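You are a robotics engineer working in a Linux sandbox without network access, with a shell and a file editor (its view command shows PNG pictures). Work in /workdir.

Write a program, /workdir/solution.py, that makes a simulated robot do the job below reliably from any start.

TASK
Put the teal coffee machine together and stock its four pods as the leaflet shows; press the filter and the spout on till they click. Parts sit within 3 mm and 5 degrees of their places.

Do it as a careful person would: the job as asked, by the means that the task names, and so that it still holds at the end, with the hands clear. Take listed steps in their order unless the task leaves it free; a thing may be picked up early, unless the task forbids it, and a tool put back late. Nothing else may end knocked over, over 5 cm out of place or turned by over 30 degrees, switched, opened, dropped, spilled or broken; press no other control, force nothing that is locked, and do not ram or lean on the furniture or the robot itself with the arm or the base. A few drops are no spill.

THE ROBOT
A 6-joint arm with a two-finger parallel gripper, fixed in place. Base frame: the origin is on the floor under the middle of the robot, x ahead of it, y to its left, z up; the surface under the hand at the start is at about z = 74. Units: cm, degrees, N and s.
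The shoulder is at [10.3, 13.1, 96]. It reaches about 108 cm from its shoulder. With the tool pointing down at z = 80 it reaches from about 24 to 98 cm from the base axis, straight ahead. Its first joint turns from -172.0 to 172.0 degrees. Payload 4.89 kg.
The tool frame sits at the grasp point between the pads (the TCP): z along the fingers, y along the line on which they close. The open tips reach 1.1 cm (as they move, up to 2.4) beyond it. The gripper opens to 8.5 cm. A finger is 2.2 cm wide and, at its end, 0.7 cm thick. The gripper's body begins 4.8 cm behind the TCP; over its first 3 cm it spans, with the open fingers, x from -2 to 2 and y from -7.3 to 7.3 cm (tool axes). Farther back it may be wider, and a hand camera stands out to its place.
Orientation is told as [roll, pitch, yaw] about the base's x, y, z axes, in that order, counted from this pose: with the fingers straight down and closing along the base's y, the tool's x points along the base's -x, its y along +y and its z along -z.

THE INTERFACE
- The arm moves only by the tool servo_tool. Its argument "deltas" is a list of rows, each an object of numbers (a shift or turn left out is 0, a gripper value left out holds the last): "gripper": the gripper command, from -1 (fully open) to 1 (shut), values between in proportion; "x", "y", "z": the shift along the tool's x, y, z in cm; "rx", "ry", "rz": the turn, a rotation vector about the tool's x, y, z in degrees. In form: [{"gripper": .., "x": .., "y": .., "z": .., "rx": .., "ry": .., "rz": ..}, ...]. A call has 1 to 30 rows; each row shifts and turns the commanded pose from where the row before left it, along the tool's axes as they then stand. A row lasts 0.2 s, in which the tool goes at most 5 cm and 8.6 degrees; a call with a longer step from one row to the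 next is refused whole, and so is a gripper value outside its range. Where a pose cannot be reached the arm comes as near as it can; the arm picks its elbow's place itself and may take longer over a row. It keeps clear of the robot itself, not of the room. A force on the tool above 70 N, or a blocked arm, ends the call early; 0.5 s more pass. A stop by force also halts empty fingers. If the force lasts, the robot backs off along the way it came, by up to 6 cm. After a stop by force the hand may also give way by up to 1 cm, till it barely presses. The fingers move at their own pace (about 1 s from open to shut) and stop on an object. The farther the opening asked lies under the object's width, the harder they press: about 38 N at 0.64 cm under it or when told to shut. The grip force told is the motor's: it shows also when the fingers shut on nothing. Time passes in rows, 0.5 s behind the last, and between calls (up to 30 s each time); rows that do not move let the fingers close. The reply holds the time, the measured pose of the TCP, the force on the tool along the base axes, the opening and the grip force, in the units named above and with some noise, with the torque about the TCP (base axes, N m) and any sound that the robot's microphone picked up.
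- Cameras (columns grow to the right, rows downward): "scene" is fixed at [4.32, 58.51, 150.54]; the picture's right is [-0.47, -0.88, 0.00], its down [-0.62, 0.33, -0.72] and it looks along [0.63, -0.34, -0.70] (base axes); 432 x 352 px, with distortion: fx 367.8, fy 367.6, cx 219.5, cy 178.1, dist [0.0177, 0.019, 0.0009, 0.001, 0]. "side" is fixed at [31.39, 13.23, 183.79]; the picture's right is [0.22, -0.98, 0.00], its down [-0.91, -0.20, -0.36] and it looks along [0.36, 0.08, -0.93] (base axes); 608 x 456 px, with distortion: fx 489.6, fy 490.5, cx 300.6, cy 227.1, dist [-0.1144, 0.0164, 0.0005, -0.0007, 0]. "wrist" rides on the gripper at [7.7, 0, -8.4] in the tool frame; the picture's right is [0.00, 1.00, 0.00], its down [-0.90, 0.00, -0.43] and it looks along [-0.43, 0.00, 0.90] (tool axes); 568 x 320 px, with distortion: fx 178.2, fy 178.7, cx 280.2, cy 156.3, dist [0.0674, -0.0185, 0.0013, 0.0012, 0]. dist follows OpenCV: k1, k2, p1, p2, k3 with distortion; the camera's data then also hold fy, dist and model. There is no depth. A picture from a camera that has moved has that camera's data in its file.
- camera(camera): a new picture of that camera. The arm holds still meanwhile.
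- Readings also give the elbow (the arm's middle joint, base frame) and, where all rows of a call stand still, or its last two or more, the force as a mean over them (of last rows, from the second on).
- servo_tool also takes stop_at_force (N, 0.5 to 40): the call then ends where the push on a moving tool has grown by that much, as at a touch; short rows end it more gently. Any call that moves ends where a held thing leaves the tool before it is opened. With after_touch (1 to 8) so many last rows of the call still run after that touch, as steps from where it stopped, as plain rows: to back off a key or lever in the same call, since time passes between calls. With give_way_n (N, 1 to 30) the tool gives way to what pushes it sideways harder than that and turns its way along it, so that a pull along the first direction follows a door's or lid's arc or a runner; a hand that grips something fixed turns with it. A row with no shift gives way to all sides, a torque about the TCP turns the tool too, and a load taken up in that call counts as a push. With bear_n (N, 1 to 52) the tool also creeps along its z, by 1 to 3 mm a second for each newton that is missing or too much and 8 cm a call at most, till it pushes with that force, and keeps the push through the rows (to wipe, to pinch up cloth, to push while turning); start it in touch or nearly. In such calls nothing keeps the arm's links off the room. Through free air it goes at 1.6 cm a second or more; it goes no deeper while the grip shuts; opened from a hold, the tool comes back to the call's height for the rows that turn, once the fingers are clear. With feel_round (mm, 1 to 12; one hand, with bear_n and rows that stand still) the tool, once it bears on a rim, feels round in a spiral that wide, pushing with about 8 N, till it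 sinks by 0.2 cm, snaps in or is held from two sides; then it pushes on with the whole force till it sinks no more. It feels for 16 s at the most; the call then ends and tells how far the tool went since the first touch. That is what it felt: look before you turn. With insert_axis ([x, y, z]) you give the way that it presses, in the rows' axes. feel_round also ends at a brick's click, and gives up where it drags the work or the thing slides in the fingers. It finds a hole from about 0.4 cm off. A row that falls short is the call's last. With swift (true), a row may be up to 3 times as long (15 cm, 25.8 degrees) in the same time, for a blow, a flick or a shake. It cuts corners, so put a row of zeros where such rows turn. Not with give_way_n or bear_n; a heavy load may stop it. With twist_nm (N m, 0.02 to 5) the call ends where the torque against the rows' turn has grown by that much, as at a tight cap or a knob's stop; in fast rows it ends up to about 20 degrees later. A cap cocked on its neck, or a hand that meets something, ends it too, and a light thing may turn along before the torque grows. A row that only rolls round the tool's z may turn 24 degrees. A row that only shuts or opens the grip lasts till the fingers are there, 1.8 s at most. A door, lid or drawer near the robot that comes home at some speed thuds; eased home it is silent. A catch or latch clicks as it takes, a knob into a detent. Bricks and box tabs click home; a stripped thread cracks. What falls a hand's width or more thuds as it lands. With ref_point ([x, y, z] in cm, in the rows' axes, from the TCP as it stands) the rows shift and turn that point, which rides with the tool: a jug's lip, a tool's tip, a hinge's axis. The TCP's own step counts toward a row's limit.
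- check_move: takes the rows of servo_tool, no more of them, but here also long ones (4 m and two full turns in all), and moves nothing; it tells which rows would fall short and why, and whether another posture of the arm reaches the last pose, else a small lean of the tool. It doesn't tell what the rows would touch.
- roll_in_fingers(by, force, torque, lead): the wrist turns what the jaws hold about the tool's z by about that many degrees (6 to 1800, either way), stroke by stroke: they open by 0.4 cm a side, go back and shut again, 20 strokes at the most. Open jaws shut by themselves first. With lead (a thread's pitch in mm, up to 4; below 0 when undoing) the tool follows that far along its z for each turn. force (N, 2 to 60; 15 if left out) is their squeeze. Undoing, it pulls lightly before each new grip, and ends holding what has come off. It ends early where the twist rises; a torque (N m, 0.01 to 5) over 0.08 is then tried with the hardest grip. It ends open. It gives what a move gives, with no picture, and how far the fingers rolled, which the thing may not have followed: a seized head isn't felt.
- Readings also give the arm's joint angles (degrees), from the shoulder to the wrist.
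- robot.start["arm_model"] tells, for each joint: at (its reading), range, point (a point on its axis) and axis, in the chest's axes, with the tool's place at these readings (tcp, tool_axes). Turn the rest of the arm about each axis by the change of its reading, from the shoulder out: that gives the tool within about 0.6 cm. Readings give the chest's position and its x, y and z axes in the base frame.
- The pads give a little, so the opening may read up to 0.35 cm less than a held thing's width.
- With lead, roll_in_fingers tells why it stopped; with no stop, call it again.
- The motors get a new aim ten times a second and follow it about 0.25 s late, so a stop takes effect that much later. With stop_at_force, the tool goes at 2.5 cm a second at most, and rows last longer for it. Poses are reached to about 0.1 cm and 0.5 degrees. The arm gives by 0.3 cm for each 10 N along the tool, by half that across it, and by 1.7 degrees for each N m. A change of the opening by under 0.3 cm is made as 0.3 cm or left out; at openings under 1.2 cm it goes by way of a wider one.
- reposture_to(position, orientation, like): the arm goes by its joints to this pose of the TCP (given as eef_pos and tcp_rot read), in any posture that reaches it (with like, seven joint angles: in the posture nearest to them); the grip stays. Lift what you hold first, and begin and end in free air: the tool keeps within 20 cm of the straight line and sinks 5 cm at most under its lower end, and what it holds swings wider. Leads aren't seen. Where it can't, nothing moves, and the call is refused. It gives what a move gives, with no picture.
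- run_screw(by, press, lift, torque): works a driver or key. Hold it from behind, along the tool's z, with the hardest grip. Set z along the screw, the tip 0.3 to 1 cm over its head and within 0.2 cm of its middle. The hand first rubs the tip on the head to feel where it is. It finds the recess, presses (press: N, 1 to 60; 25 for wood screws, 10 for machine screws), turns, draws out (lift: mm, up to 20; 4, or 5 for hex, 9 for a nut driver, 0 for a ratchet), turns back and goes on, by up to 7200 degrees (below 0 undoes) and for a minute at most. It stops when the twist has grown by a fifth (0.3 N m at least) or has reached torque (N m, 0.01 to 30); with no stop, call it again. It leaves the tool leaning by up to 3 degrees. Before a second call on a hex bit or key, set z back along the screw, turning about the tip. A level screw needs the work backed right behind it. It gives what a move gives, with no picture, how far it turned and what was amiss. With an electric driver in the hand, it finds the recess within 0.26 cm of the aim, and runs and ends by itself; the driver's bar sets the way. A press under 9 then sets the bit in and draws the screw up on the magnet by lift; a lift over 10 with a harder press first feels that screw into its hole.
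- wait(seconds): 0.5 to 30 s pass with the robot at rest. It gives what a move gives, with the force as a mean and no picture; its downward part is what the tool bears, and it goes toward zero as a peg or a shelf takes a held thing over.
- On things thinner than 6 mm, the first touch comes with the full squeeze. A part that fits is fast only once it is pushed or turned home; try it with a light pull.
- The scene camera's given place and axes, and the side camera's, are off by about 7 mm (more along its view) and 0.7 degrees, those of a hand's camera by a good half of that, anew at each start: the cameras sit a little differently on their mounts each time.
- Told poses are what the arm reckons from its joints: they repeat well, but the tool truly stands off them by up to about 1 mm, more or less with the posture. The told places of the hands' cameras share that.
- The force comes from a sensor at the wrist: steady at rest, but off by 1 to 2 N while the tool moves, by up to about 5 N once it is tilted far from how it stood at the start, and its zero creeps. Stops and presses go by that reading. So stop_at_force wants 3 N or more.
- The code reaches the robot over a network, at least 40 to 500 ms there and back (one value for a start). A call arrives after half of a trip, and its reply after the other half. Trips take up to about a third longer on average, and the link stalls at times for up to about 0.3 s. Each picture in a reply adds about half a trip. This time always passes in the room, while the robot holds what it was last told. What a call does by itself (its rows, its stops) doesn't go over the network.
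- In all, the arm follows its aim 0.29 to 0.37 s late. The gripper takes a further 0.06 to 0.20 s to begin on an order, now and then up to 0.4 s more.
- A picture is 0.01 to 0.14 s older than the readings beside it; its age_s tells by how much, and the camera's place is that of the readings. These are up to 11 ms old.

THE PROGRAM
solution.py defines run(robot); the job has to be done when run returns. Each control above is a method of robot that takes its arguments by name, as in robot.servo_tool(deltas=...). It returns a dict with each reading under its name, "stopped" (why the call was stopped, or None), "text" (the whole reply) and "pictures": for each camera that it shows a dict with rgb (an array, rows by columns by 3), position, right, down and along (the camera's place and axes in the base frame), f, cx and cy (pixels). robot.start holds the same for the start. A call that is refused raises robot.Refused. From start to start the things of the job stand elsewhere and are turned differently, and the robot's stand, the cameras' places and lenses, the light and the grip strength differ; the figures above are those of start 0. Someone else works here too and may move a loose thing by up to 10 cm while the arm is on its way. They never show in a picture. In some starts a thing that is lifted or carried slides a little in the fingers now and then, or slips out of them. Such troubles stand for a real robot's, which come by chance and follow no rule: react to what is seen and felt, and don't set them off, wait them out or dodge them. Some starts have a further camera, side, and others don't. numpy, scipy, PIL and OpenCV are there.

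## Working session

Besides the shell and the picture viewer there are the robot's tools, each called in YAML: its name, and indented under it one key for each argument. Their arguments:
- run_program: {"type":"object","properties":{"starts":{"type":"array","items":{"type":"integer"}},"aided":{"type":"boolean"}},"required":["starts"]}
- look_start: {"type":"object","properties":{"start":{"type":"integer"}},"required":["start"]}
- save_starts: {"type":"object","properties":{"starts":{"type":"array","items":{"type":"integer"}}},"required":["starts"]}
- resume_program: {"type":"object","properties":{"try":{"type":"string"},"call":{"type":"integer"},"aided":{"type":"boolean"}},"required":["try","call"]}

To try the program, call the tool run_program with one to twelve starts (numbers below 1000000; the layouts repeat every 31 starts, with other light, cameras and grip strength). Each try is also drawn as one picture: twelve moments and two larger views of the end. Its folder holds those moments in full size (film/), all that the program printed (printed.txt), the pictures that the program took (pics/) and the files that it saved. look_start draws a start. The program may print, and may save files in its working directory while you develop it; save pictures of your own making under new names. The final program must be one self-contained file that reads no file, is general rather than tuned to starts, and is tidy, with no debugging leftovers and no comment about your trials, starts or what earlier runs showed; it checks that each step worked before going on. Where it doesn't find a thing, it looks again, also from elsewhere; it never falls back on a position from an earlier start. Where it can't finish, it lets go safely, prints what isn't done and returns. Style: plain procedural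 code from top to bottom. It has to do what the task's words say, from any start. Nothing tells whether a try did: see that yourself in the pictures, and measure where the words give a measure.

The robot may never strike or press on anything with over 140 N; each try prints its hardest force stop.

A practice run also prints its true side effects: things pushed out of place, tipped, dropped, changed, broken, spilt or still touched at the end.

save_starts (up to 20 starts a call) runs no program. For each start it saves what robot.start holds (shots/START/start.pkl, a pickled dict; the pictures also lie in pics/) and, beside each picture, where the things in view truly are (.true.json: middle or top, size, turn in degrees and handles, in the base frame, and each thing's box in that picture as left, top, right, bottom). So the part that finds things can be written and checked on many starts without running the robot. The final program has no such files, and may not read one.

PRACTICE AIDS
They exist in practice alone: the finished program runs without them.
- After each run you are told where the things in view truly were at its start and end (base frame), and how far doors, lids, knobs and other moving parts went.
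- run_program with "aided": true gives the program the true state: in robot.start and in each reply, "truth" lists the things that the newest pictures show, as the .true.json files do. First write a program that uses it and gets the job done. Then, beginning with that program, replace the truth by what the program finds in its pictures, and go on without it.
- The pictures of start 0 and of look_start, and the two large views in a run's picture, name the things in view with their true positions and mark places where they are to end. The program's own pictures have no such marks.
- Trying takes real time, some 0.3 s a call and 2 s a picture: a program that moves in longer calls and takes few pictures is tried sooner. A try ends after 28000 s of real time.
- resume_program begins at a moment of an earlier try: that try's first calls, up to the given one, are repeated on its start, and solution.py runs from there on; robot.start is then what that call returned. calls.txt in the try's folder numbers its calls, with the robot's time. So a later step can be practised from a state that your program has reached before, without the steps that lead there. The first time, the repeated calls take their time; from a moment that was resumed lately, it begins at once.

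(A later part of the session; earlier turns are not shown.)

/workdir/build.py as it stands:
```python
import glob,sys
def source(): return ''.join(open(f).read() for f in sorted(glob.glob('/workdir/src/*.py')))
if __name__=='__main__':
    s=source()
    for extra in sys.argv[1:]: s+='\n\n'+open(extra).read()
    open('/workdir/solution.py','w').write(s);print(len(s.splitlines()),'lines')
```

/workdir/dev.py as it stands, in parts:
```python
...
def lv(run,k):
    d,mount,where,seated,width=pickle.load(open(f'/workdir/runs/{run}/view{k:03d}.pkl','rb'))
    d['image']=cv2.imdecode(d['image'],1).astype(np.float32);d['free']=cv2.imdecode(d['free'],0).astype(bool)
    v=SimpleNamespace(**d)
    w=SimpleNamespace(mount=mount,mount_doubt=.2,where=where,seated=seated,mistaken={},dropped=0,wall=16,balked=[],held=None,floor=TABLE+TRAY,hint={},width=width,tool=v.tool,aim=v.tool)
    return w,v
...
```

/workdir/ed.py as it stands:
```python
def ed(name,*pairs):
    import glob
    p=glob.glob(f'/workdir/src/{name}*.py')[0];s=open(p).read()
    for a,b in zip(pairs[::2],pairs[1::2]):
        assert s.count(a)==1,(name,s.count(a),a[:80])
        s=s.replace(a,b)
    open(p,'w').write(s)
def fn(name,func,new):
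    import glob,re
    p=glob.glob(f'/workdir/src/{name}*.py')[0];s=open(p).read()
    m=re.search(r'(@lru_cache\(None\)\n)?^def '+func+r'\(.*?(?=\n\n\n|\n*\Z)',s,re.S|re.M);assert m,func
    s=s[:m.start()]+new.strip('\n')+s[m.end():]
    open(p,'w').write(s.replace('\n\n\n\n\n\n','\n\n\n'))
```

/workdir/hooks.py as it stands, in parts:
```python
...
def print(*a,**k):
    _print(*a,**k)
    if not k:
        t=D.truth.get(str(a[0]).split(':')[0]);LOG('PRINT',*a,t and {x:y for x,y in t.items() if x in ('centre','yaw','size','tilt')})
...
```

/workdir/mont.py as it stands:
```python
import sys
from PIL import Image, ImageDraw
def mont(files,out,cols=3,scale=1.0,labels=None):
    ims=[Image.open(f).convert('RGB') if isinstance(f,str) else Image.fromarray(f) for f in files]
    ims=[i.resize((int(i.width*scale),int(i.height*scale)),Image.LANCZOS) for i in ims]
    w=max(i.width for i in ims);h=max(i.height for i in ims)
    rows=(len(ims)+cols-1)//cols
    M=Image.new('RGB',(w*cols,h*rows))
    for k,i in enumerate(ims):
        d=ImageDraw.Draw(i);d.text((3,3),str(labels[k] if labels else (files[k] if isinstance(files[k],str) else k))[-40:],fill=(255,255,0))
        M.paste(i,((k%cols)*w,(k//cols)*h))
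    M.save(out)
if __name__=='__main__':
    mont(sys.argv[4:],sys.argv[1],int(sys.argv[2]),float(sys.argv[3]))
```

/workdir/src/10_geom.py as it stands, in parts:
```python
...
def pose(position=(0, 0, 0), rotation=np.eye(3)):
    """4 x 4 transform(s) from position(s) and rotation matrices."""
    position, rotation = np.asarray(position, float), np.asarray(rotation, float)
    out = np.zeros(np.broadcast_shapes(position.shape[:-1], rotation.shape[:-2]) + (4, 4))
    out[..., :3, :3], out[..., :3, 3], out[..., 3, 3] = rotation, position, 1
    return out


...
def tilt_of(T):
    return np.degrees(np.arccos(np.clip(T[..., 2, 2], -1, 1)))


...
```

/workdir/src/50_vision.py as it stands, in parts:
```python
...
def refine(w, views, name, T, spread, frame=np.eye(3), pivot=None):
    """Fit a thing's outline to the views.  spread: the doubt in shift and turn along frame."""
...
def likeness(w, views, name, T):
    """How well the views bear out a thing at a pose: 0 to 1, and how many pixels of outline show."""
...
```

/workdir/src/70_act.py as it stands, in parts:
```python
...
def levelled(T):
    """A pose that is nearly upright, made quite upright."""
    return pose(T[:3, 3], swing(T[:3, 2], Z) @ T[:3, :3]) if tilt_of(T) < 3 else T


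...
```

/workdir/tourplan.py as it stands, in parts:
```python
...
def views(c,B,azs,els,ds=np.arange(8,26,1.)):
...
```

```bash
cd /workdir && export OMP_NUM_THREADS=1 && cat > p.py <<'E'
from ed import *
fn('70','confirm','''
def confirm(w, name, views):
    """Refit a loose part to the views; False if the newest one doesn't show it there."""
    T = levelled(w.where[name])
    lean = 0.3 if tilt_of(T) < 1 and name != 'spout' else 2.0
    spread = [0.25, 0.25, 0.15, lean, lean, 2.5]
    T = refine(w, views, name, T, spread)
    score, pixels = likeness(w, views[-1:], name, T)
    if score < 0.3 and pixels > 20:
        return False
    for shift in np.kron(np.arange(1.2, 5, 0.8)[:, None], [X, -X, Y, -Y]) if score < 0.6 and pixels > 150 else ():
        slid = refine(w, views[-1:], name, T @ pose(shift), spread)     # its sides would still fit
        if (np.array(likeness(w, views[-1:], name, slid)) > [score + 0.25, 0.6 * pixels]).all():
            return False
    w.where[name] = T
    return True
''')
E
python3 p.py; cat > e73.py <<'E'
exec(open('/workdir/dev.py').read())
rows=pickle.load(open('conf.pkl','rb'))
for run,k,name,sc,px,e in [r for r in rows if r[3]<.6][int(sys.argv[1])::2]:
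    try: w,v=lv(run,k)
    except FileNotFoundError: continue
    if name in w.where and not confirm(w,name,[v]): print(run,k,name,sc,px,round(e,1))
E
python3 e73.py 0 & python3 e73.py 1; wait
```

```text
021_start388 88 pod box 0.38 533.09 2.9
021_start388 120 pod box 0.35 463.11 3.0
021_start388 85 pod box 0.42 465.68 2.9
021_start388 112 pod box 0.37 426.09 3.0
021_start388 123 pod box 0.33 543.86 2.9
```

```bash
cd /workdir && python3 build.py hooks.py && python3 -c "import ast;ast.parse(open('solution.py').read())" && ls resume.pkl subset.txt 2>&1
df -h /workdir | tail -1
```

```text
1986 lines
ls: cannot access 'resume.pkl': No such file or directory
ls: cannot access 'subset.txt': No such file or directory
/dev/vda        252G  8.4G   73G  11% /
```

run_program:
  starts: [385,386,394,395,396,397,398,399,400,401,402,403]
  aided: true

```text
start 385: the program ran to its end; ended at 1439 s after 492 calls; force stops 0; side effects: none; picture: runs/022_start385/film.png
truly, at the start (base frame, cm): teal coffee machine middle [55.8, -38.7, 82.5], turned -95.0 degrees; drip tray middle [49.0, -15.6, 75.5], turned -85.0 degrees; red float middle [49.8, -5.0, 75.8], turned -85.0 degrees; cup grid middle [47.5, 0.6, 75.2], turned -85.0 degrees; grey pod box middle [67.4, 2.9, 78.4], turned -85.0 degrees; grey box lid middle [69.3, -5.6, 75.6], turned -90.0 degrees; frother jug middle [56.4, 0.8, 78.1], turned 81.0 degrees; frother whisk middle [55.7, -9.8, 77.5], turned -85.0 degrees; round frother lid middle [69.4, -13.7, 75.6], turned -85.0 degrees; clear water tank middle [69.0, -78.5, 81.4], turned -90.0 degrees; black tank lid middle [55.8, -73.0, 75.5], turned -83.0 degrees; brew unit middle [69.5, -61.5, 77.7], turned -90.0 degrees; teal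 machine hood middle [57.3, -64.0, 76.9], turned -90.0 degrees; gold coffee pod middle [54.5, -85.1, 75.4], turned -21.0 degrees; purple coffee pod middle [47.7, -60.9, 75.8], turned -90.0 degrees; green coffee pod middle [47.7, -79.1, 75.8], turned -90.0 degrees
truly, at the end (base frame, cm): teal coffee machine middle [55.8, -38.7, 82.5], turned -95.0 degrees; drip tray middle [48.3, -48.2, 77.3], turned -95.0 degrees; red float middle [48.4, -48.2, 78.0], turned -150.0 degrees; cup grid middle [48.2, -48.2, 78.6], turned -95.0 degrees; grey pod box middle [62.8, -29.0, 80.2], turned -95.0 degrees; grey box lid middle [62.7, -29.1, 84.7], turned -95.0 degrees; frother jug middle [49.6, -38.7, 79.9], turned -97.0 degrees; frother whisk middle [49.6, -38.7, 79.7], turned 180.0 degrees; round frother lid middle [49.6, -38.8, 84.3], turned -179.0 degrees; clear water tank middle [61.9, -38.7, 83.2], turned -94.0 degrees; black tank lid middle [61.8, -38.8, 90.7], turned 86.0 degrees; brew unit middle [61.1, -49.2, 89.8], turned 86.0 degrees; teal machine hood middle [61.0, -49.1, 92.7], turned 86.0 degrees; gold coffee pod middle [53.2, -26.5, 77.6], turned 66.0 degrees; purple coffee pod middle [52.8, -31.6, 77.6], turned 85.0 degrees; green coffee pod middle [48.3, -26.3, 77.6], turned -110.0 degrees
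jug: the jug slipped out of the fingers; trying again
The machine is put together and stocked.

start 386: the simulator could not run this start; take another

start 394: the program ran to its end; ended at 1423 s after 503 calls; force stops 0; side effects: none; picture: runs/022_start394/film.png
truly, at the start (base frame, cm): teal coffee machine middle [78.3, 29.5, 82.5], turned -43.0 degrees; drip tray middle [55.0, 39.0, 75.5], turned 53.0 degrees; red float middle [49.4, 65.8, 75.4], turned -64.0 degrees; cup grid middle [43.5, 45.6, 75.3], turned -40.0 degrees; grey pod box middle [55.9, 63.6, 78.4], turned -45.0 degrees; grey box lid middle [61.9, 57.6, 75.5], turned -45.0 degrees; frother jug middle [49.5, 55.3, 78.1], turned -45.0 degrees; frother whisk middle [51.5, 48.2, 77.5], turned -38.0 degrees; round frother lid middle [68.1, 52.1, 75.6], turned -45.0 degrees; clear water tank middle [114.4, 5.0, 81.4], turned -53.0 degrees; black tank lid middle [104.4, -2.4, 75.5], turned -53.0 degrees; brew unit middle [104.7, 19.0, 77.7], turned -53.0 degrees; teal machine hood middle [96.4, 9.7, 76.9], turned -53.0 degrees; gold coffee pod middle [94.0, -3.3, 75.8], turned -53.0 degrees; purple coffee pod middle [86.8, 6.5, 75.8], turned -53.0 degrees; green coffee pod middle [97.7, -8.2, 75.8], turned -53.0 degrees
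truly, at the end (base frame, cm): teal coffee machine middle [75.9, 24.7, 82.5], turned -47.0 degrees; drip tray middle [77.9, 12.7, 77.3], turned 134.0 degrees; red float middle [77.9, 12.8, 78.0], turned 174.0 degrees; cup grid middle [77.9, 12.7, 78.6], turned -46.0 degrees; grey pod box middle [73.4, 36.3, 80.2], turned -46.0 degrees; grey box lid middle [73.4, 36.4, 84.7], turned -46.0 degrees; frother jug middle [71.8, 20.0, 79.9], turned -169.0 degrees; frother whisk middle [71.8, 20.0, 79.7], turned -85.0 degrees; round frother lid middle [71.7, 20.1, 84.3], turned -92.0 degrees; clear water tank middle [79.9, 29.1, 83.2], turned -47.0 degrees; black tank lid middle [79.9, 29.1, 90.7], turned -47.0 degrees; brew unit middle [87.2, 21.6, 89.8], turned -47.0 degrees; teal machine hood middle [87.2, 21.4, 92.7], turned -47.0 degrees; gold coffee pod middle [65.2, 30.9, 77.6], turned 23.0 degrees; purple coffee pod middle [68.7, 27.3, 77.6], turned -160.0 degrees; green coffee pod middle [61.6, 27.4, 77.6], turned 65.0 degrees
gold pod: the gold pod slipped out of the fingers; trying again
The machine is put together and stocked.

start 395: the program ran to its end; ended at 1447 s after 504 calls; force stops 0; side effects: none; picture: runs/022_start395/film.png
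truly, at the start (base frame, cm): teal coffee machine middle [69.5, 22.2, 82.5], turned -46.0 degrees; drip tray middle [42.7, 33.9, 75.5], turned -146.0 degrees; red float middle [38.8, 44.0, 75.8], turned -136.0 degrees; cup grid middle [31.9, 44.6, 75.2], turned -46.0 degrees; grey pod box middle [46.0, 58.8, 78.4], turned -46.0 degrees; grey box lid middle [50.1, 50.4, 75.5], turned 139.0 degrees; frother jug middle [38.8, 51.9, 78.1], turned -46.0 degrees; frother whisk middle [45.3, 42.2, 77.5], turned -131.0 degrees; round frother lid middle [58.0, 47.0, 75.6], turned -46.0 degrees; clear water tank middle [104.3, 0.4, 81.4], turned -45.0 degrees; black tank lid middle [95.5, -8.5, 75.5], turned -45.0 degrees; brew unit middle [92.6, 12.7, 77.7], turned -45.0 degrees; teal machine hood middle [85.8, 2.3, 76.9], turned -45.0 degrees; gold coffee pod middle [85.4, -10.8, 75.8], turned -45.0 degrees; purple coffee pod middle [93.1, -1.5, 75.8], turned 27.0 degrees; green coffee pod middle [89.7, -15.1, 75.8], turned -45.0 degrees
truly, at the end (base frame, cm): teal coffee machine middle [69.5, 22.2, 82.5], turned -46.0 degrees; drip tray middle [71.5, 10.3, 77.3], turned 134.0 degrees; red float middle [71.5, 10.3, 78.0], turned 148.0 degrees; cup grid middle [71.5, 10.2, 78.6], turned -46.0 degrees; grey pod box middle [67.0, 33.8, 80.2], turned -46.0 degrees; grey box lid middle [66.9, 33.8, 84.7], turned 134.0 degrees; frother jug middle [65.4, 17.6, 79.9], turned -168.0 degrees; frother whisk middle [65.4, 17.5, 79.7], turned -176.0 degrees; round frother lid middle [65.4, 17.6, 84.3], turned -92.0 degrees; clear water tank middle [73.5, 26.7, 83.2], turned 134.0 degrees; black tank lid middle [73.5, 26.6, 90.7], turned 134.0 degrees; brew unit middle [80.8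, 19.1, 89.8], turned 134.0 degrees; teal machine hood middle [80.8, 19.1, 92.7], turned -46.0 degrees; gold coffee pod middle [58.7, 28.5, 77.6], turned 178.0 degrees; purple coffee pod middle [62.2, 24.8, 77.6], turned -109.0 degrees; green coffee pod middle [55.3, 24.9, 77.6], turned 164.0 degrees
tank: there is no way to the place of the tank; trying again
The machine is put together and stocked.

start 396: the program ran to its end; ended at 1355 s after 448 calls; force stops 0; side effects: none; picture: runs/022_start396/film.png
truly, at the start (base frame, cm): teal coffee machine middle [63.1, -11.7, 82.5], turned 180.0 degrees; drip tray middle [55.1, 18.0, 75.5], turned -157.0 degrees; red float middle [47.7, 23.4, 75.4], turned -174.0 degrees; cup grid middle [54.5, 30.0, 75.2], turned -90.0 degrees; grey pod box middle [74.5, 30.5, 78.4], turned -90.0 degrees; grey box lid middle [74.5, 22.0, 75.5], turned -90.0 degrees; frother jug middle [64.5, 30.5, 78.1], turned -90.0 degrees; frother whisk middle [62.9, 20.7, 77.5], turned -168.0 degrees; round frother lid middle [75.0, 13.7, 75.6], turned -90.0 degrees; clear water tank middle [73.8, -45.4, 81.4], turned -146.0 degrees; black tank lid middle [63.7, -48.0, 75.6], turned -8.0 degrees; brew unit middle [74.5, -31.5, 77.7], turned -90.0 degrees; teal machine hood middle [62.3, -34.0, 76.9], turned -90.0 degrees; gold coffee pod middle [52.7, -43.0, 75.8], turned -90.0 degrees; purple coffee pod middle [51.5, -32.8, 75.8], turned 18.0 degrees; green coffee pod middle [52.7, -49.1, 75.8], turned -90.0 degrees
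truly, at the end (base frame, cm): teal coffee machine middle [63.1, -11.7, 82.5], turned 180.0 degrees; drip tray middle [53.1, -4.9, 77.3], turned 180.0 degrees; red float middle [53.1, -4.9, 78.0], turned 51.0 degrees; cup grid middle [53.1, -4.8, 78.6], turned 180.0 degrees; grey pod box middle [73.2, -17.9, 80.2], turned 0.0 degrees; grey box lid middle [73.2, -17.9, 84.7], turned 180.0 degrees; frother jug middle [62.6, -5.5, 79.9], turned -107.0 degrees; frother whisk middle [62.5, -5.6, 79.7], turned 12.0 degrees; round frother lid middle [62.6, -5.5, 84.3], turned -120.0 degrees; clear water tank middle [63.5, -17.6, 83.2], turned 0.0 degrees; black tank lid middle [63.5, -17.6, 90.7], turned 0.0 degrees; brew unit middle [53.0, -17.6, 89.8], turned 0.0 degrees; teal machine hood middle [53.0, -17.6, 92.7], turned 0.0 degrees; gold coffee pod middle [75.0, -8.2, 77.6], turned -46.0 degrees; purple coffee pod middle [70.0, -8.2, 77.6], turned -118.0 degrees; green coffee pod middle [75.0, -3.2, 77.6], turned 60.0 degrees
The machine is put together and stocked.

start 397: the simulator could not run this start; take another

start 398: the program ran to its end; ended at 1452 s after 477 calls; force stops 0; side effects: none; picture: runs/022_start398/film.png
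truly, at the start (base frame, cm): teal coffee machine middle [65.6, 24.5, 82.5], turned -40.0 degrees; drip tray middle [40.8, 36.6, 75.5], turned -44.0 degrees; red float middle [31.6, 39.3, 75.8], turned 79.0 degrees; cup grid middle [35.8, 43.5, 75.2], turned 47.0 degrees; grey pod box middle [42.6, 62.7, 78.4], turned -44.0 degrees; grey box lid middle [48.7, 56.8, 75.5], turned -44.0 degrees; frother jug middle [35.7, 55.5, 78.1], turned -44.0 degrees; frother whisk middle [40.2, 48.8, 77.5], turned -106.0 degrees; round frother lid middle [55.0, 51.4, 75.6], turned -44.0 degrees; clear water tank middle [100.8, 3.9, 81.4], turned -45.0 degrees; black tank lid middle [91.9, -5.0, 75.5], turned -45.0 degrees; brew unit middle [89.0, 13.6, 77.7], turned -48.0 degrees; teal machine hood middle [82.2, 5.9, 76.9], turned -45.0 degrees; gold coffee pod middle [89.5, -16.9, 75.4], turned -174.0 degrees; purple coffee pod middle [73.2, 1.3, 75.8], turned -45.0 degrees; green coffee pod middle [108.0, 2.0, 75.4], turned 44.0 degrees
truly, at the end (base frame, cm): teal coffee machine middle [65.6, 24.5, 82.5], turned -40.0 degrees; drip tray middle [69.0, 12.9, 77.3], turned -39.0 degrees; red float middle [68.9, 12.9, 78.0], turned 40.0 degrees; cup grid middle [69.0, 12.9, 78.6], turned 141.0 degrees; grey pod box middle [61.7, 35.8, 80.2], turned -40.0 degrees; grey box lid middle [61.7, 35.7, 84.7], turned -40.0 degrees; frother jug middle [62.1, 19.4, 79.9], turned -162.0 degrees; frother whisk middle [62.2, 19.4, 79.7], turned -146.0 degrees; round frother lid middle [62.0, 19.4, 84.3], turned -8.0 degrees; clear water tank middle [69.1, 29.4, 83.2], turned 140.0 degrees; black tank lid middle [69.2, 29.4, 90.7], turned 141.0 degrees; brew unit middle [77.1, 22.7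, 89.8], turned -39.0 degrees; teal machine hood middle [77.1, 22.7, 92.7], turned -40.0 degrees; gold coffee pod middle [54.3, 29.4, 77.6], turned 146.0 degrees; purple coffee pod middle [58.1, 26.2, 77.6], turned -173.0 degrees; green coffee pod middle [51.0, 25.5, 77.6], turned -41.0 degrees
brew unit: the brew unit slipped out of the fingers; trying again
The machine is put together and stocked.

start 399: the program ran to its end; ended at 1377 s after 521 calls; force stops 0; side effects: none; picture: runs/022_start399/film.png
truly, at the start (base frame, cm): teal coffee machine middle [54.8, -36.0, 82.5], turned -171.0 degrees; drip tray middle [46.5, -9.4, 75.5], turned -95.0 degrees; red float middle [57.6, 1.3, 75.8], turned 162.0 degrees; cup grid middle [47.9, 6.9, 75.2], turned -95.0 degrees; grey pod box middle [67.9, 5.6, 78.4], turned -95.0 degrees; grey box lid middle [67.1, -2.8, 75.5], turned -95.0 degrees; frother jug middle [57.9, 6.5, 78.1], turned -95.0 degrees; frother whisk middle [50.8, -0.4, 77.5], turned -124.0 degrees; round frother lid middle [66.9, -11.2, 75.6], turned -95.0 degrees; clear water tank middle [69.0, -73.5, 81.4], turned -90.0 degrees; black tank lid middle [57.0, -69.2, 75.5], turned 89.0 degrees; brew unit middle [69.5, -56.5, 77.7], turned -90.0 degrees; teal machine hood middle [57.3, -59.0, 76.9], turned -90.0 degrees; gold coffee pod middle [61.0, -75.6, 75.8], turned 178.0 degrees; purple coffee pod middle [47.7, -55.9, 75.8], turned -90.0 degrees; green coffee pod middle [47.7, -74.1, 75.8], turned -90.0 degrees
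truly, at the end (base frame, cm): teal coffee machine middle [54.8, -36.0, 82.5], turned -171.0 degrees; drip tray middle [43.8, -30.8, 77.3], turned -171.0 degrees; red float middle [43.8, -30.8, 78.0], turned 140.0 degrees; cup grid middle [43.9, -30.8, 78.6], turned -171.0 degrees; grey pod box middle [65.7, -40.5, 80.2], turned -171.0 degrees; grey box lid middle [65.8, -40.5, 84.7], turned -171.0 degrees; frother jug middle [53.3, -29.9, 79.9], turned 93.0 degrees; frother whisk middle [53.3, -29.9, 79.7], turned 141.0 degrees; round frother lid middle [53.4, -29.9, 84.3], turned 170.0 degrees; clear water tank middle [56.2, -41.8, 83.2], turned -171.0 degrees; black tank lid middle [56.2, -41.7, 90.7], turned -171.0 degrees; brew unit middle [45.8, -43.5, 89.8], turned -171.0 degrees; teal machine hood middle [45.8, -43.5, 92.7], turned -171.0 degrees; gold coffee pod middle [65.9, -30.8, 77.6], turned 86.0 degrees; purple coffee pod middle [61.0, -31.4, 77.6], turned -125.0 degrees; green coffee pod middle [65.2, -25.7, 77.6], turned -171.0 degrees
cup grid: the cup grid slipped out of the fingers; trying again
cup grid: the cup grid slipped out of the fingers; trying again
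box lid: the box lid slipped out of the fingers; trying again
The machine is put together and stocked.

start 400: the program ran to its end; ended at 1470 s after 512 calls; force stops 0; side effects: none; picture: runs/022_start400/film.png
truly, at the start (base frame, cm): teal coffee machine middle [54.9, -39.9, 82.5], turned -168.0 degrees; drip tray middle [47.8, -16.9, 75.5], turned -89.0 degrees; red float middle [69.1, 6.1, 75.4], turned -162.0 degrees; cup grid middle [46.2, -4.4, 75.2], turned -8.0 degrees; grey pod box middle [67.5, 0.3, 78.4], turned -89.0 degrees; grey box lid middle [67.7, -8.2, 75.5], turned -89.0 degrees; frother jug middle [57.6, -3.2, 78.1], turned -179.0 degrees; frother whisk middle [58.0, -11.9, 77.5], turned -88.0 degrees; round frother lid middle [68.3, -16.5, 75.6], turned -89.0 degrees; clear water tank middle [69.3, -76.1, 81.4], turned 65.0 degrees; black tank lid middle [56.9, -79.0, 75.5], turned -93.0 degrees; brew unit middle [70.8, -62.7, 77.7], turned -93.0 degrees; teal machine hood middle [58.5, -64.6, 76.9], turned -93.0 degrees; gold coffee pod middle [47.5, -74.1, 75.8], turned 81.0 degrees; purple coffee pod middle [49.2, -59.8, 75.8], turned -125.0 degrees; green coffee pod middle [48.8, -80.2, 75.8], turned -93.0 degrees
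truly, at the end (base frame, cm): teal coffee machine middle [49.8, -39.5, 82.5], turned -172.0 degrees; drip tray middle [38.9, -34.2, 77.3], turned -172.0 degrees; red float middle [38.8, -34.2, 78.0], turned -4.0 degrees; cup grid middle [38.9, -34.2, 78.6], turned 9.0 degrees; grey pod box middle [60.9, -44.2, 80.2], turned -172.0 degrees; grey box lid middle [60.8, -44.2, 84.7], turned -172.0 degrees; frother jug middle [48.4, -33.4, 79.9], turned 24.0 degrees; frother whisk middle [48.3, -33.4, 79.7], turned 176.0 degrees; round frother lid middle [48.4, -33.5, 84.3], turned -66.0 degrees; clear water tank middle [51.2, -45.4, 83.2], turned 8.0 degrees; black tank lid middle [51.2, -45.4, 90.7], turned 8.0 degrees; brew unit middle [40.7, -46.8, 89.8], turned 8.0 degrees; teal machine hood middle [40.7, -46.9, 92.7], turned -172.0 degrees; gold coffee pod middle [61.1, -34.3, 77.6], turned 60.0 degrees; purple coffee pod middle [56.1, -35.0, 77.6], turned -163.0 degrees; green coffee pod middle [60.3, -29.4, 77.6], turned -70.0 degrees
box lid: the box lid slipped out of the fingers; trying again
The machine is put together and stocked.

start 401: the program ran to its end; ended at 1515 s after 472 calls; force stops 0; side effects: none; picture: runs/022_start401/film.png
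truly, at the start (base frame, cm): teal coffee machine middle [67.3, 19.1, 82.5], turned -44.0 degrees; drip tray middle [46.5, 30.5, 75.5], turned -45.0 degrees; red float middle [37.8, 29.6, 75.4], turned -69.0 degrees; cup grid middle [35.0, 42.1, 75.2], turned -45.0 degrees; grey pod box middle [48.8, 56.6, 78.4], turned -45.0 degrees; grey box lid middle [54.8, 50.6, 75.5], turned -45.0 degrees; frother jug middle [41.7, 49.5, 78.1], turned -45.0 degrees; frother whisk middle [39.5, 36.8, 77.5], turned 34.0 degrees; round frother lid middle [61.0, 45.0, 75.6], turned -45.0 degrees; clear water tank middle [104.3, 0.4, 81.4], turned -45.0 degrees; black tank lid middle [95.5, -8.5, 75.5], turned -45.0 degrees; brew unit middle [92.5, 11.5, 77.7], turned 39.0 degrees; teal machine hood middle [84.5, 4.1, 76.9], turned -39.0 degrees; gold coffee pod middle [100.3, 5.7, 75.8], turned 112.0 degrees; purple coffee pod middle [76.8, -2.2, 75.8], turned -45.0 degrees; green coffee pod middle [96.2, -17.0, 75.4], turned 133.0 degrees
truly, at the end (base frame, cm): teal coffee machine middle [67.3, 19.1, 82.5], turned -44.0 degrees; drip tray middle [69.8, 7.3, 77.3], turned -44.0 degrees; red float middle [69.8, 7.3, 78.0], turned -113.0 degrees; cup grid middle [69.8, 7.3, 78.6], turned -44.0 degrees; grey pod box middle [64.1, 30.6, 80.2], turned -44.0 degrees; grey box lid middle [64.0, 30.6, 84.7], turned -44.0 degrees; frother jug middle [63.3, 14.3, 79.9], turned -161.0 degrees; frother whisk middle [63.4, 14.3, 79.7], turned 110.0 degrees; round frother lid middle [63.2, 14.3, 84.3], turned 152.0 degrees; clear water tank middle [71.0, 23.7, 83.2], turned 136.0 degrees; black tank lid middle [71.0, 23.7, 90.7], turned 136.0 degrees; brew unit middle [78.6, 16.6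, 89.8], turned -43.0 degrees; teal machine hood middle [78.6, 16.5, 92.7], turned -44.0 degrees; gold coffee pod middle [56.2, 24.8, 77.6], turned -6.0 degrees; purple coffee pod middle [59.8, 21.3, 77.6], turned 62.0 degrees; green coffee pod middle [52.8, 21.2, 77.6], turned -45.0 degrees
tank: there is no way to the place of the tank; trying again
The machine is put together and stocked.

start 402: the program ran to its end; ended at 1365 s after 481 calls; force stops 0; side effects: none; picture: runs/022_start402/film.png
truly, at the start (base frame, cm): teal coffee machine middle [70.4, 29.5, 82.5], turned -49.0 degrees; drip tray middle [40.6, 42.2, 75.5], turned -47.0 degrees; red float middle [48.2, 44.9, 75.8], turned 51.0 degrees; cup grid middle [33.8, 47.6, 75.2], turned -45.0 degrees; grey pod box middle [47.6, 62.1, 78.4], turned -45.0 degrees; grey box lid middle [53.6, 56.1, 75.5], turned -45.0 degrees; frother jug middle [40.5, 55.0, 78.1], turned -45.0 degrees; frother whisk middle [46.2, 49.3, 77.5], turned -45.0 degrees; round frother lid middle [59.8, 50.5, 75.6], turned -45.0 degrees; clear water tank middle [104.1, 6.9, 81.4], turned -38.0 degrees; black tank lid middle [96.4, -2.9, 75.5], turned -38.0 degrees; brew unit middle [91.0, 17.8, 77.7], turned -38.0 degrees; teal machine hood middle [85.4, 6.6, 76.9], turned -38.0 degrees; gold coffee pod middle [86.6, -6.5, 75.8], turned -38.0 degrees; purple coffee pod middle [77.1, 1.0, 75.8], turned -38.0 degrees; green coffee pod middle [91.4, -10.2, 75.8], turned -38.0 degrees
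truly, at the end (base frame, cm): teal coffee machine middle [70.4, 29.5, 82.5], turned -49.0 degrees; drip tray middle [71.9, 17.5, 77.3], turned -49.0 degrees; red float middle [72.0, 17.5, 78.0], turned 2.0 degrees; cup grid middle [71.9, 17.5, 78.6], turned -49.0 degrees; grey pod box middle [68.2, 41.2, 80.2], turned -49.0 degrees; grey box lid middle [68.2, 41.2, 84.7], turned -49.0 degrees; frother jug middle [66.1, 25.1, 79.9], turned -162.0 degrees; frother whisk middle [66.1, 25.2, 79.7], turned -18.0 degrees; round frother lid middle [66.1, 25.0, 84.3], turned -94.0 degrees; clear water tank middle [74.6, 33.9, 83.2], turned -49.0 degrees; black tank lid middle [74.5, 33.9, 90.7], turned 131.0 degrees; brew unit middle [81.5, 25.9, 89.8], turned -48.0 degrees; teal machine hood middle [81.4, 25.9, 92.7], turned -49.0 degrees; gold coffee pod middle [59.9, 36.1, 77.6], turned -146.0 degrees; purple coffee pod middle [63.2, 32.3, 77.6], turned -86.0 degrees; green coffee pod middle [56.2, 32.8, 77.6], turned -26.0 degrees
The machine is put together and stocked.

start 403: the program ran to its end; ended at 1777 s after 591 calls; force stops 0; side effects: none; picture: runs/022_start403/film.png
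truly, at the start (base frame, cm): teal coffee machine middle [71.4, 16.7, 82.5], turned 130.0 degrees; drip tray middle [50.1, 27.0, 75.5], turned -45.0 degrees; red float middle [40.5, 50.0, 75.4], turned 172.0 degrees; cup grid middle [40.9, 34.9, 75.3], turned -96.0 degrees; grey pod box middle [52.3, 53.0, 78.4], turned -45.0 degrees; grey box lid middle [58.3, 47.0, 75.5], turned -45.0 degrees; frother jug middle [45.3, 46.0, 78.1], turned -45.0 degrees; frother whisk middle [52.3, 37.1, 77.5], turned -18.0 degrees; round frother lid middle [64.6, 41.5, 75.6], turned -45.0 degrees; clear water tank middle [107.8, -3.2, 81.4], turned -45.0 degrees; black tank lid middle [97.8, -8.7, 75.5], turned 55.0 degrees; brew unit middle [96.2, 9.2, 77.7], turned -45.0 degrees; teal machine hood middle [89.3, -1.2, 76.9], turned -45.0 degrees; gold coffee pod middle [99.6, 0.7, 75.8], turned -134.0 degrees; purple coffee pod middle [88.5, -14.6, 75.8], turned 165.0 degrees; green coffee pod middle [93.2, -18.7, 75.8], turned -45.0 degrees
truly, at the end (base frame, cm): teal coffee machine middle [71.3, 16.7, 82.5], turned 130.0 degrees; drip tray middle [70.1, 28.8, 77.3], turned -51.0 degrees; red float middle [70.1, 28.7, 78.0], turned -103.0 degrees; cup grid middle [70.1, 28.9, 78.6], turned -51.0 degrees; grey pod box middle [73.2, 5.0, 80.2], turned -50.0 degrees; grey box lid middle [73.1, 5.0, 84.7], turned 130.0 degrees; frother jug middle [75.8, 21.1, 79.9], turned 8.0 degrees; frother whisk middle [75.7, 21.1, 79.7], turned 106.0 degrees; round frother lid middle [75.7, 21.1, 84.3], turned 161.0 degrees; clear water tank middle [67.1, 12.5, 83.2], turned 130.0 degrees; black tank lid middle [67.1, 12.4, 90.7], turned 130.0 degrees; brew unit middle [60.3, 20.5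, 89.8], turned 130.0 degrees; teal machine hood middle [60.3, 20.5, 92.7], turned -50.0 degrees; gold coffee pod middle [81.7, 9.8, 77.6], turned 146.0 degrees; purple coffee pod middle [78.4, 13.7, 77.6], turned -80.0 degrees; green coffee pod middle [85.5, 13.1, 77.6], turned 25.0 degrees
pod box: the pod box is no longer where it was; trying again
tank: the arm was stopped on its way (stopped in row 9: the force on the tool changed by as much as was asked; the commanded pose now lies on the row's line, as far along as the tool got); trying again
tank: the tank slipped out of the fingers; trying again
tank: the arm was stopped on its way (stopped in row 8: the force on the tool changed by as much as was asked; the commanded pose now lies on the row's line, as far along as the tool got); trying again
tank: there is no way to the place of the tank; trying again
tank: there is no way to the place of the tank; trying again
tank: the tank slipped out of the fingers; trying again
The machine is put together and stocked.
```

```bash
cd /workdir; ls runs/022_start386 runs/022_start397 2>&1 | head; ls runs/022_start403 | grep -v -E '^(view|state)'; tail -3 runs/022_start386/log.txt runs/022_start397/log.txt 2>&1 | cut -c1-200; python3 summ.py 022 | cut -c1-200 | grep -v 'stop_at=12' | head -90
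```

```text
runs/022_start386:
pics
printed.txt
solution.py
view003.pkl
view005.pkl
view007.pkl
view009.pkl
view011.pkl
view013.pkl
calls.txt
film
film.png
log.txt
pics
printed.txt
solution.py
tail: option used in invalid context -- 3
## 022_start385  real 3332 cpu 242
[81]search -> jug True [56.38  0.73 74.39] tilt 1.0 [   0.65 1057.96]
[97]jug: 5 bear_n=10 feel_ro=4 F [4.2, -0.6, 8.4] at [ 0.01 -0.17 -0.01] | the tool went since the first touch: [-0.19,
[187]cup grid: slid [-0.1 -0.1  3.3]    0.62 1272.99] w 5.8 err [-0.03  0.02  0.13] yaw 0.5
[250]tank: slid [ 0.   0.1 -4.3]   0.74 554.72] w 5.8 err [-0.15  0.    0.11] yaw 0.4
[255]tank: 5 bear_n=10 feel_ro=4 F [0.9, 1.3, -0.6] at [-0.02 -0.12  0.08] | the tool went since the first touch: [-0.04,
[409]red pod: 5 bear_n=10 feel_ro=4 F [-1.0, -1.5, 0.9] at [-0.25  0.02 -0.04] | the tool went since the first touch: [0.06,
[451]purple pod: slid [ 0.   0.5 -0.6]   0.53 154.65] w 2.6 err [-0.   -0.09 -0.09]
[455]purple pod: 5 bear_n=10 feel_ro=4 F [0.1, 1.7, 1.1] at [ 0.09 -0.08 -0.06] | the tool went since the first touch: [-0.14, 
## 022_start394  real 3258 cpu 244
[87]pod box: slid [ 0.   0.7 -0.3]   0.78 503.6 ] w 5.61 err [-0.04  0.04 -0.15] yaw 0.4
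[92]pod box: 5 bear_n=10 feel_ro=4 F [-0.6, 4.4, 4.8] at [ 0.09 -0.04 -0.11] | the tool went since the first touch: [-0.16,
[423]green pod: 5 bear_n=10 feel_ro=4 F [-0.8, 0.7, 0.6] at [ 0.13 -0.02  0.05] | the tool went since the first touch: [-0.03,
[461]gold pod:  heard: thud stopped in row 13: the held thing left the tool
[476]search -> gold pod True [89.96  8.53 74.37] tilt 1.0 [  0.7  532.21]
## 022_start395  real 3268 cpu 247
[169]cup grid: sits True seen [-0.   -0.14 -0.03 -0.    0.64 -0.28] TRUE off seat [ 0.04 -0.22 -0.12]
## 022_start396  real 3141 cpu 220
[73]jug: 5 bear_n=10 feel_ro=4 F [0.7, -0.2, 2.0] at [ 0.1  -0.25 -0.  ] | the tool went since the first touch: [0.08, 
[346]spout: 5 bear_n=10 feel_ro=4 F [0.1, 1.2, 2.0] at [-0.07  0.05  0.08] | the tool went since the first touch: [0.14, -
## 022_start398  real 3225 cpu 250
[154]cup grid: slid [-0.1  0.   3. ]    0.61 1261.68] w 5.8 err [-0.02  0.12  0.01] yaw -0.3
[219]tank: slid [-0.2  0.6 -0.5]   0.73 517.44] w 5.8 err [-0.12  0.01  0.12] yaw 0.4
[224]tank: 5 bear_n=10 feel_ro=4 F [1.4, -1.1, 5.0] at [ 0.01 -0.08  0.04] | the tool went since the first touch: [-0.09,
[306]search -> brew unit True [89.27 13.77 74.37] tilt 1.0 [   0.73 1267.19]
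[370]spout: slid [ 0.1  0.1 -3.7]   0.68 214.11] w 3.6 
## 022_start399  real 3220 cpu 254
[169]search -> cup grid True [48.52  4.94 74.41] tilt 0.0 [   0.67 2679.55]
[192]search -> cup grid True [47.91  5.08 74.35] tilt 1.0 [   0.68 2810.75]
[258]search -> box lid True [67.15 -2.76 74.41] tilt 2.0 [  0.69 894.84]
[413]spout: 5 bear_n=10 feel_ro=4 F [-0.9, -0.2, 0.8] at [-0.06  0.02  0.14] | the tool went since the first touch: [0.11,
[506]gold pod: 5 bear_n=10 feel_ro=4 F [-0.2, 1.7, 1.1] at [ 0.12  0.14 -0.08] | the tool went since the first touch: [-0.09,
## 022_start400  real 3363 cpu 246
[71]jug: 5 bear_n=10 feel_ro=4 F [0.8, -0.8, -0.2] at [-0.11 -0.01  0.27] | the tool went since the first touch: [-0.15
[77]jug: hold err   0.67 367.82] w 5.69 err [ 0.16 -0.03  0.29]
[79]jug: 5 bear_n=10 feel_ro=4 F [2.4, -3.2, 6.5] at [-0.09 -0.11  0.1 ] | the tool went since the first touch: [-0.06,
[146]whisk: 5 bear_n=10 feel_ro=4 F [-1.2, -0.6, 8.7] at [ 0.05  0.04 -0.06] | the tool went since the first touch: [-0.05
[221]search -> box lid True [ 67.71 -29.14  74.11] tilt 2.0 [  0.57 775.97]
## 022_start401  real 3329 cpu 233
[225]tank: slid [-0.2  0.2  4.9]   0.76 519.94] w 5.8 err [-0.01 -0.01  0.12] yaw 0.4
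## 022_start402  real 3191 cpu 263
[71]jug: 5 bear_n=10 feel_ro=4 F [1.6, -7.6, 7.9] at [-0.46  0.5  -0.04] | the tool went since the first touch: [-0.11,
[141]whisk: sits True seen [-0.13 -0.01  0.07  0.61 -0.39  0.09] TRUE off seat [-0.14  0.21  0.03]
[427]green pod: 5 bear_n=10 feel_ro=4 F [-2.5, 0.6, 1.4] at [ 0.09 -0.02  0.02] | the tool went since the first touch: [0.11, 
## 022_start403  real 3662 cpu 258
[45]drip tray: slid [ 0.1  0.1 -3.8]   0.73 763.32] w 5.8 err [-0.01  0.   -0.07] yaw -0.2
[49]drip tray: 5 bear_n=10 feel_ro=4 F [4.9, -9.1, 10.0] at [ 0.1   0.05 -0.13] | the tool went since the first touch: [-0.12
[100]search -> pod box True [48.83 50.81 74.26] tilt 0.0 [   0.72 1367.66]
[267]search -> tank True [39.94 31.59 74.88] tilt 7.0 [   0.73 1572.84]
[290]tank: slid [-0.1  1.9  1.4]   0.56 576.62] w 5.85 err [-0.27  0.01  0.06] yaw -0.6
[350]search -> tank True [42.14 37.24 74.3 ] tilt 0.0 [   0.72 1568.  ]
[430]brew unit: slid [ 0.1  0.4 -1.5]   0.73 375.61] w 1.4 err [-0.02  0.01 -0.11] yaw -0.0
```

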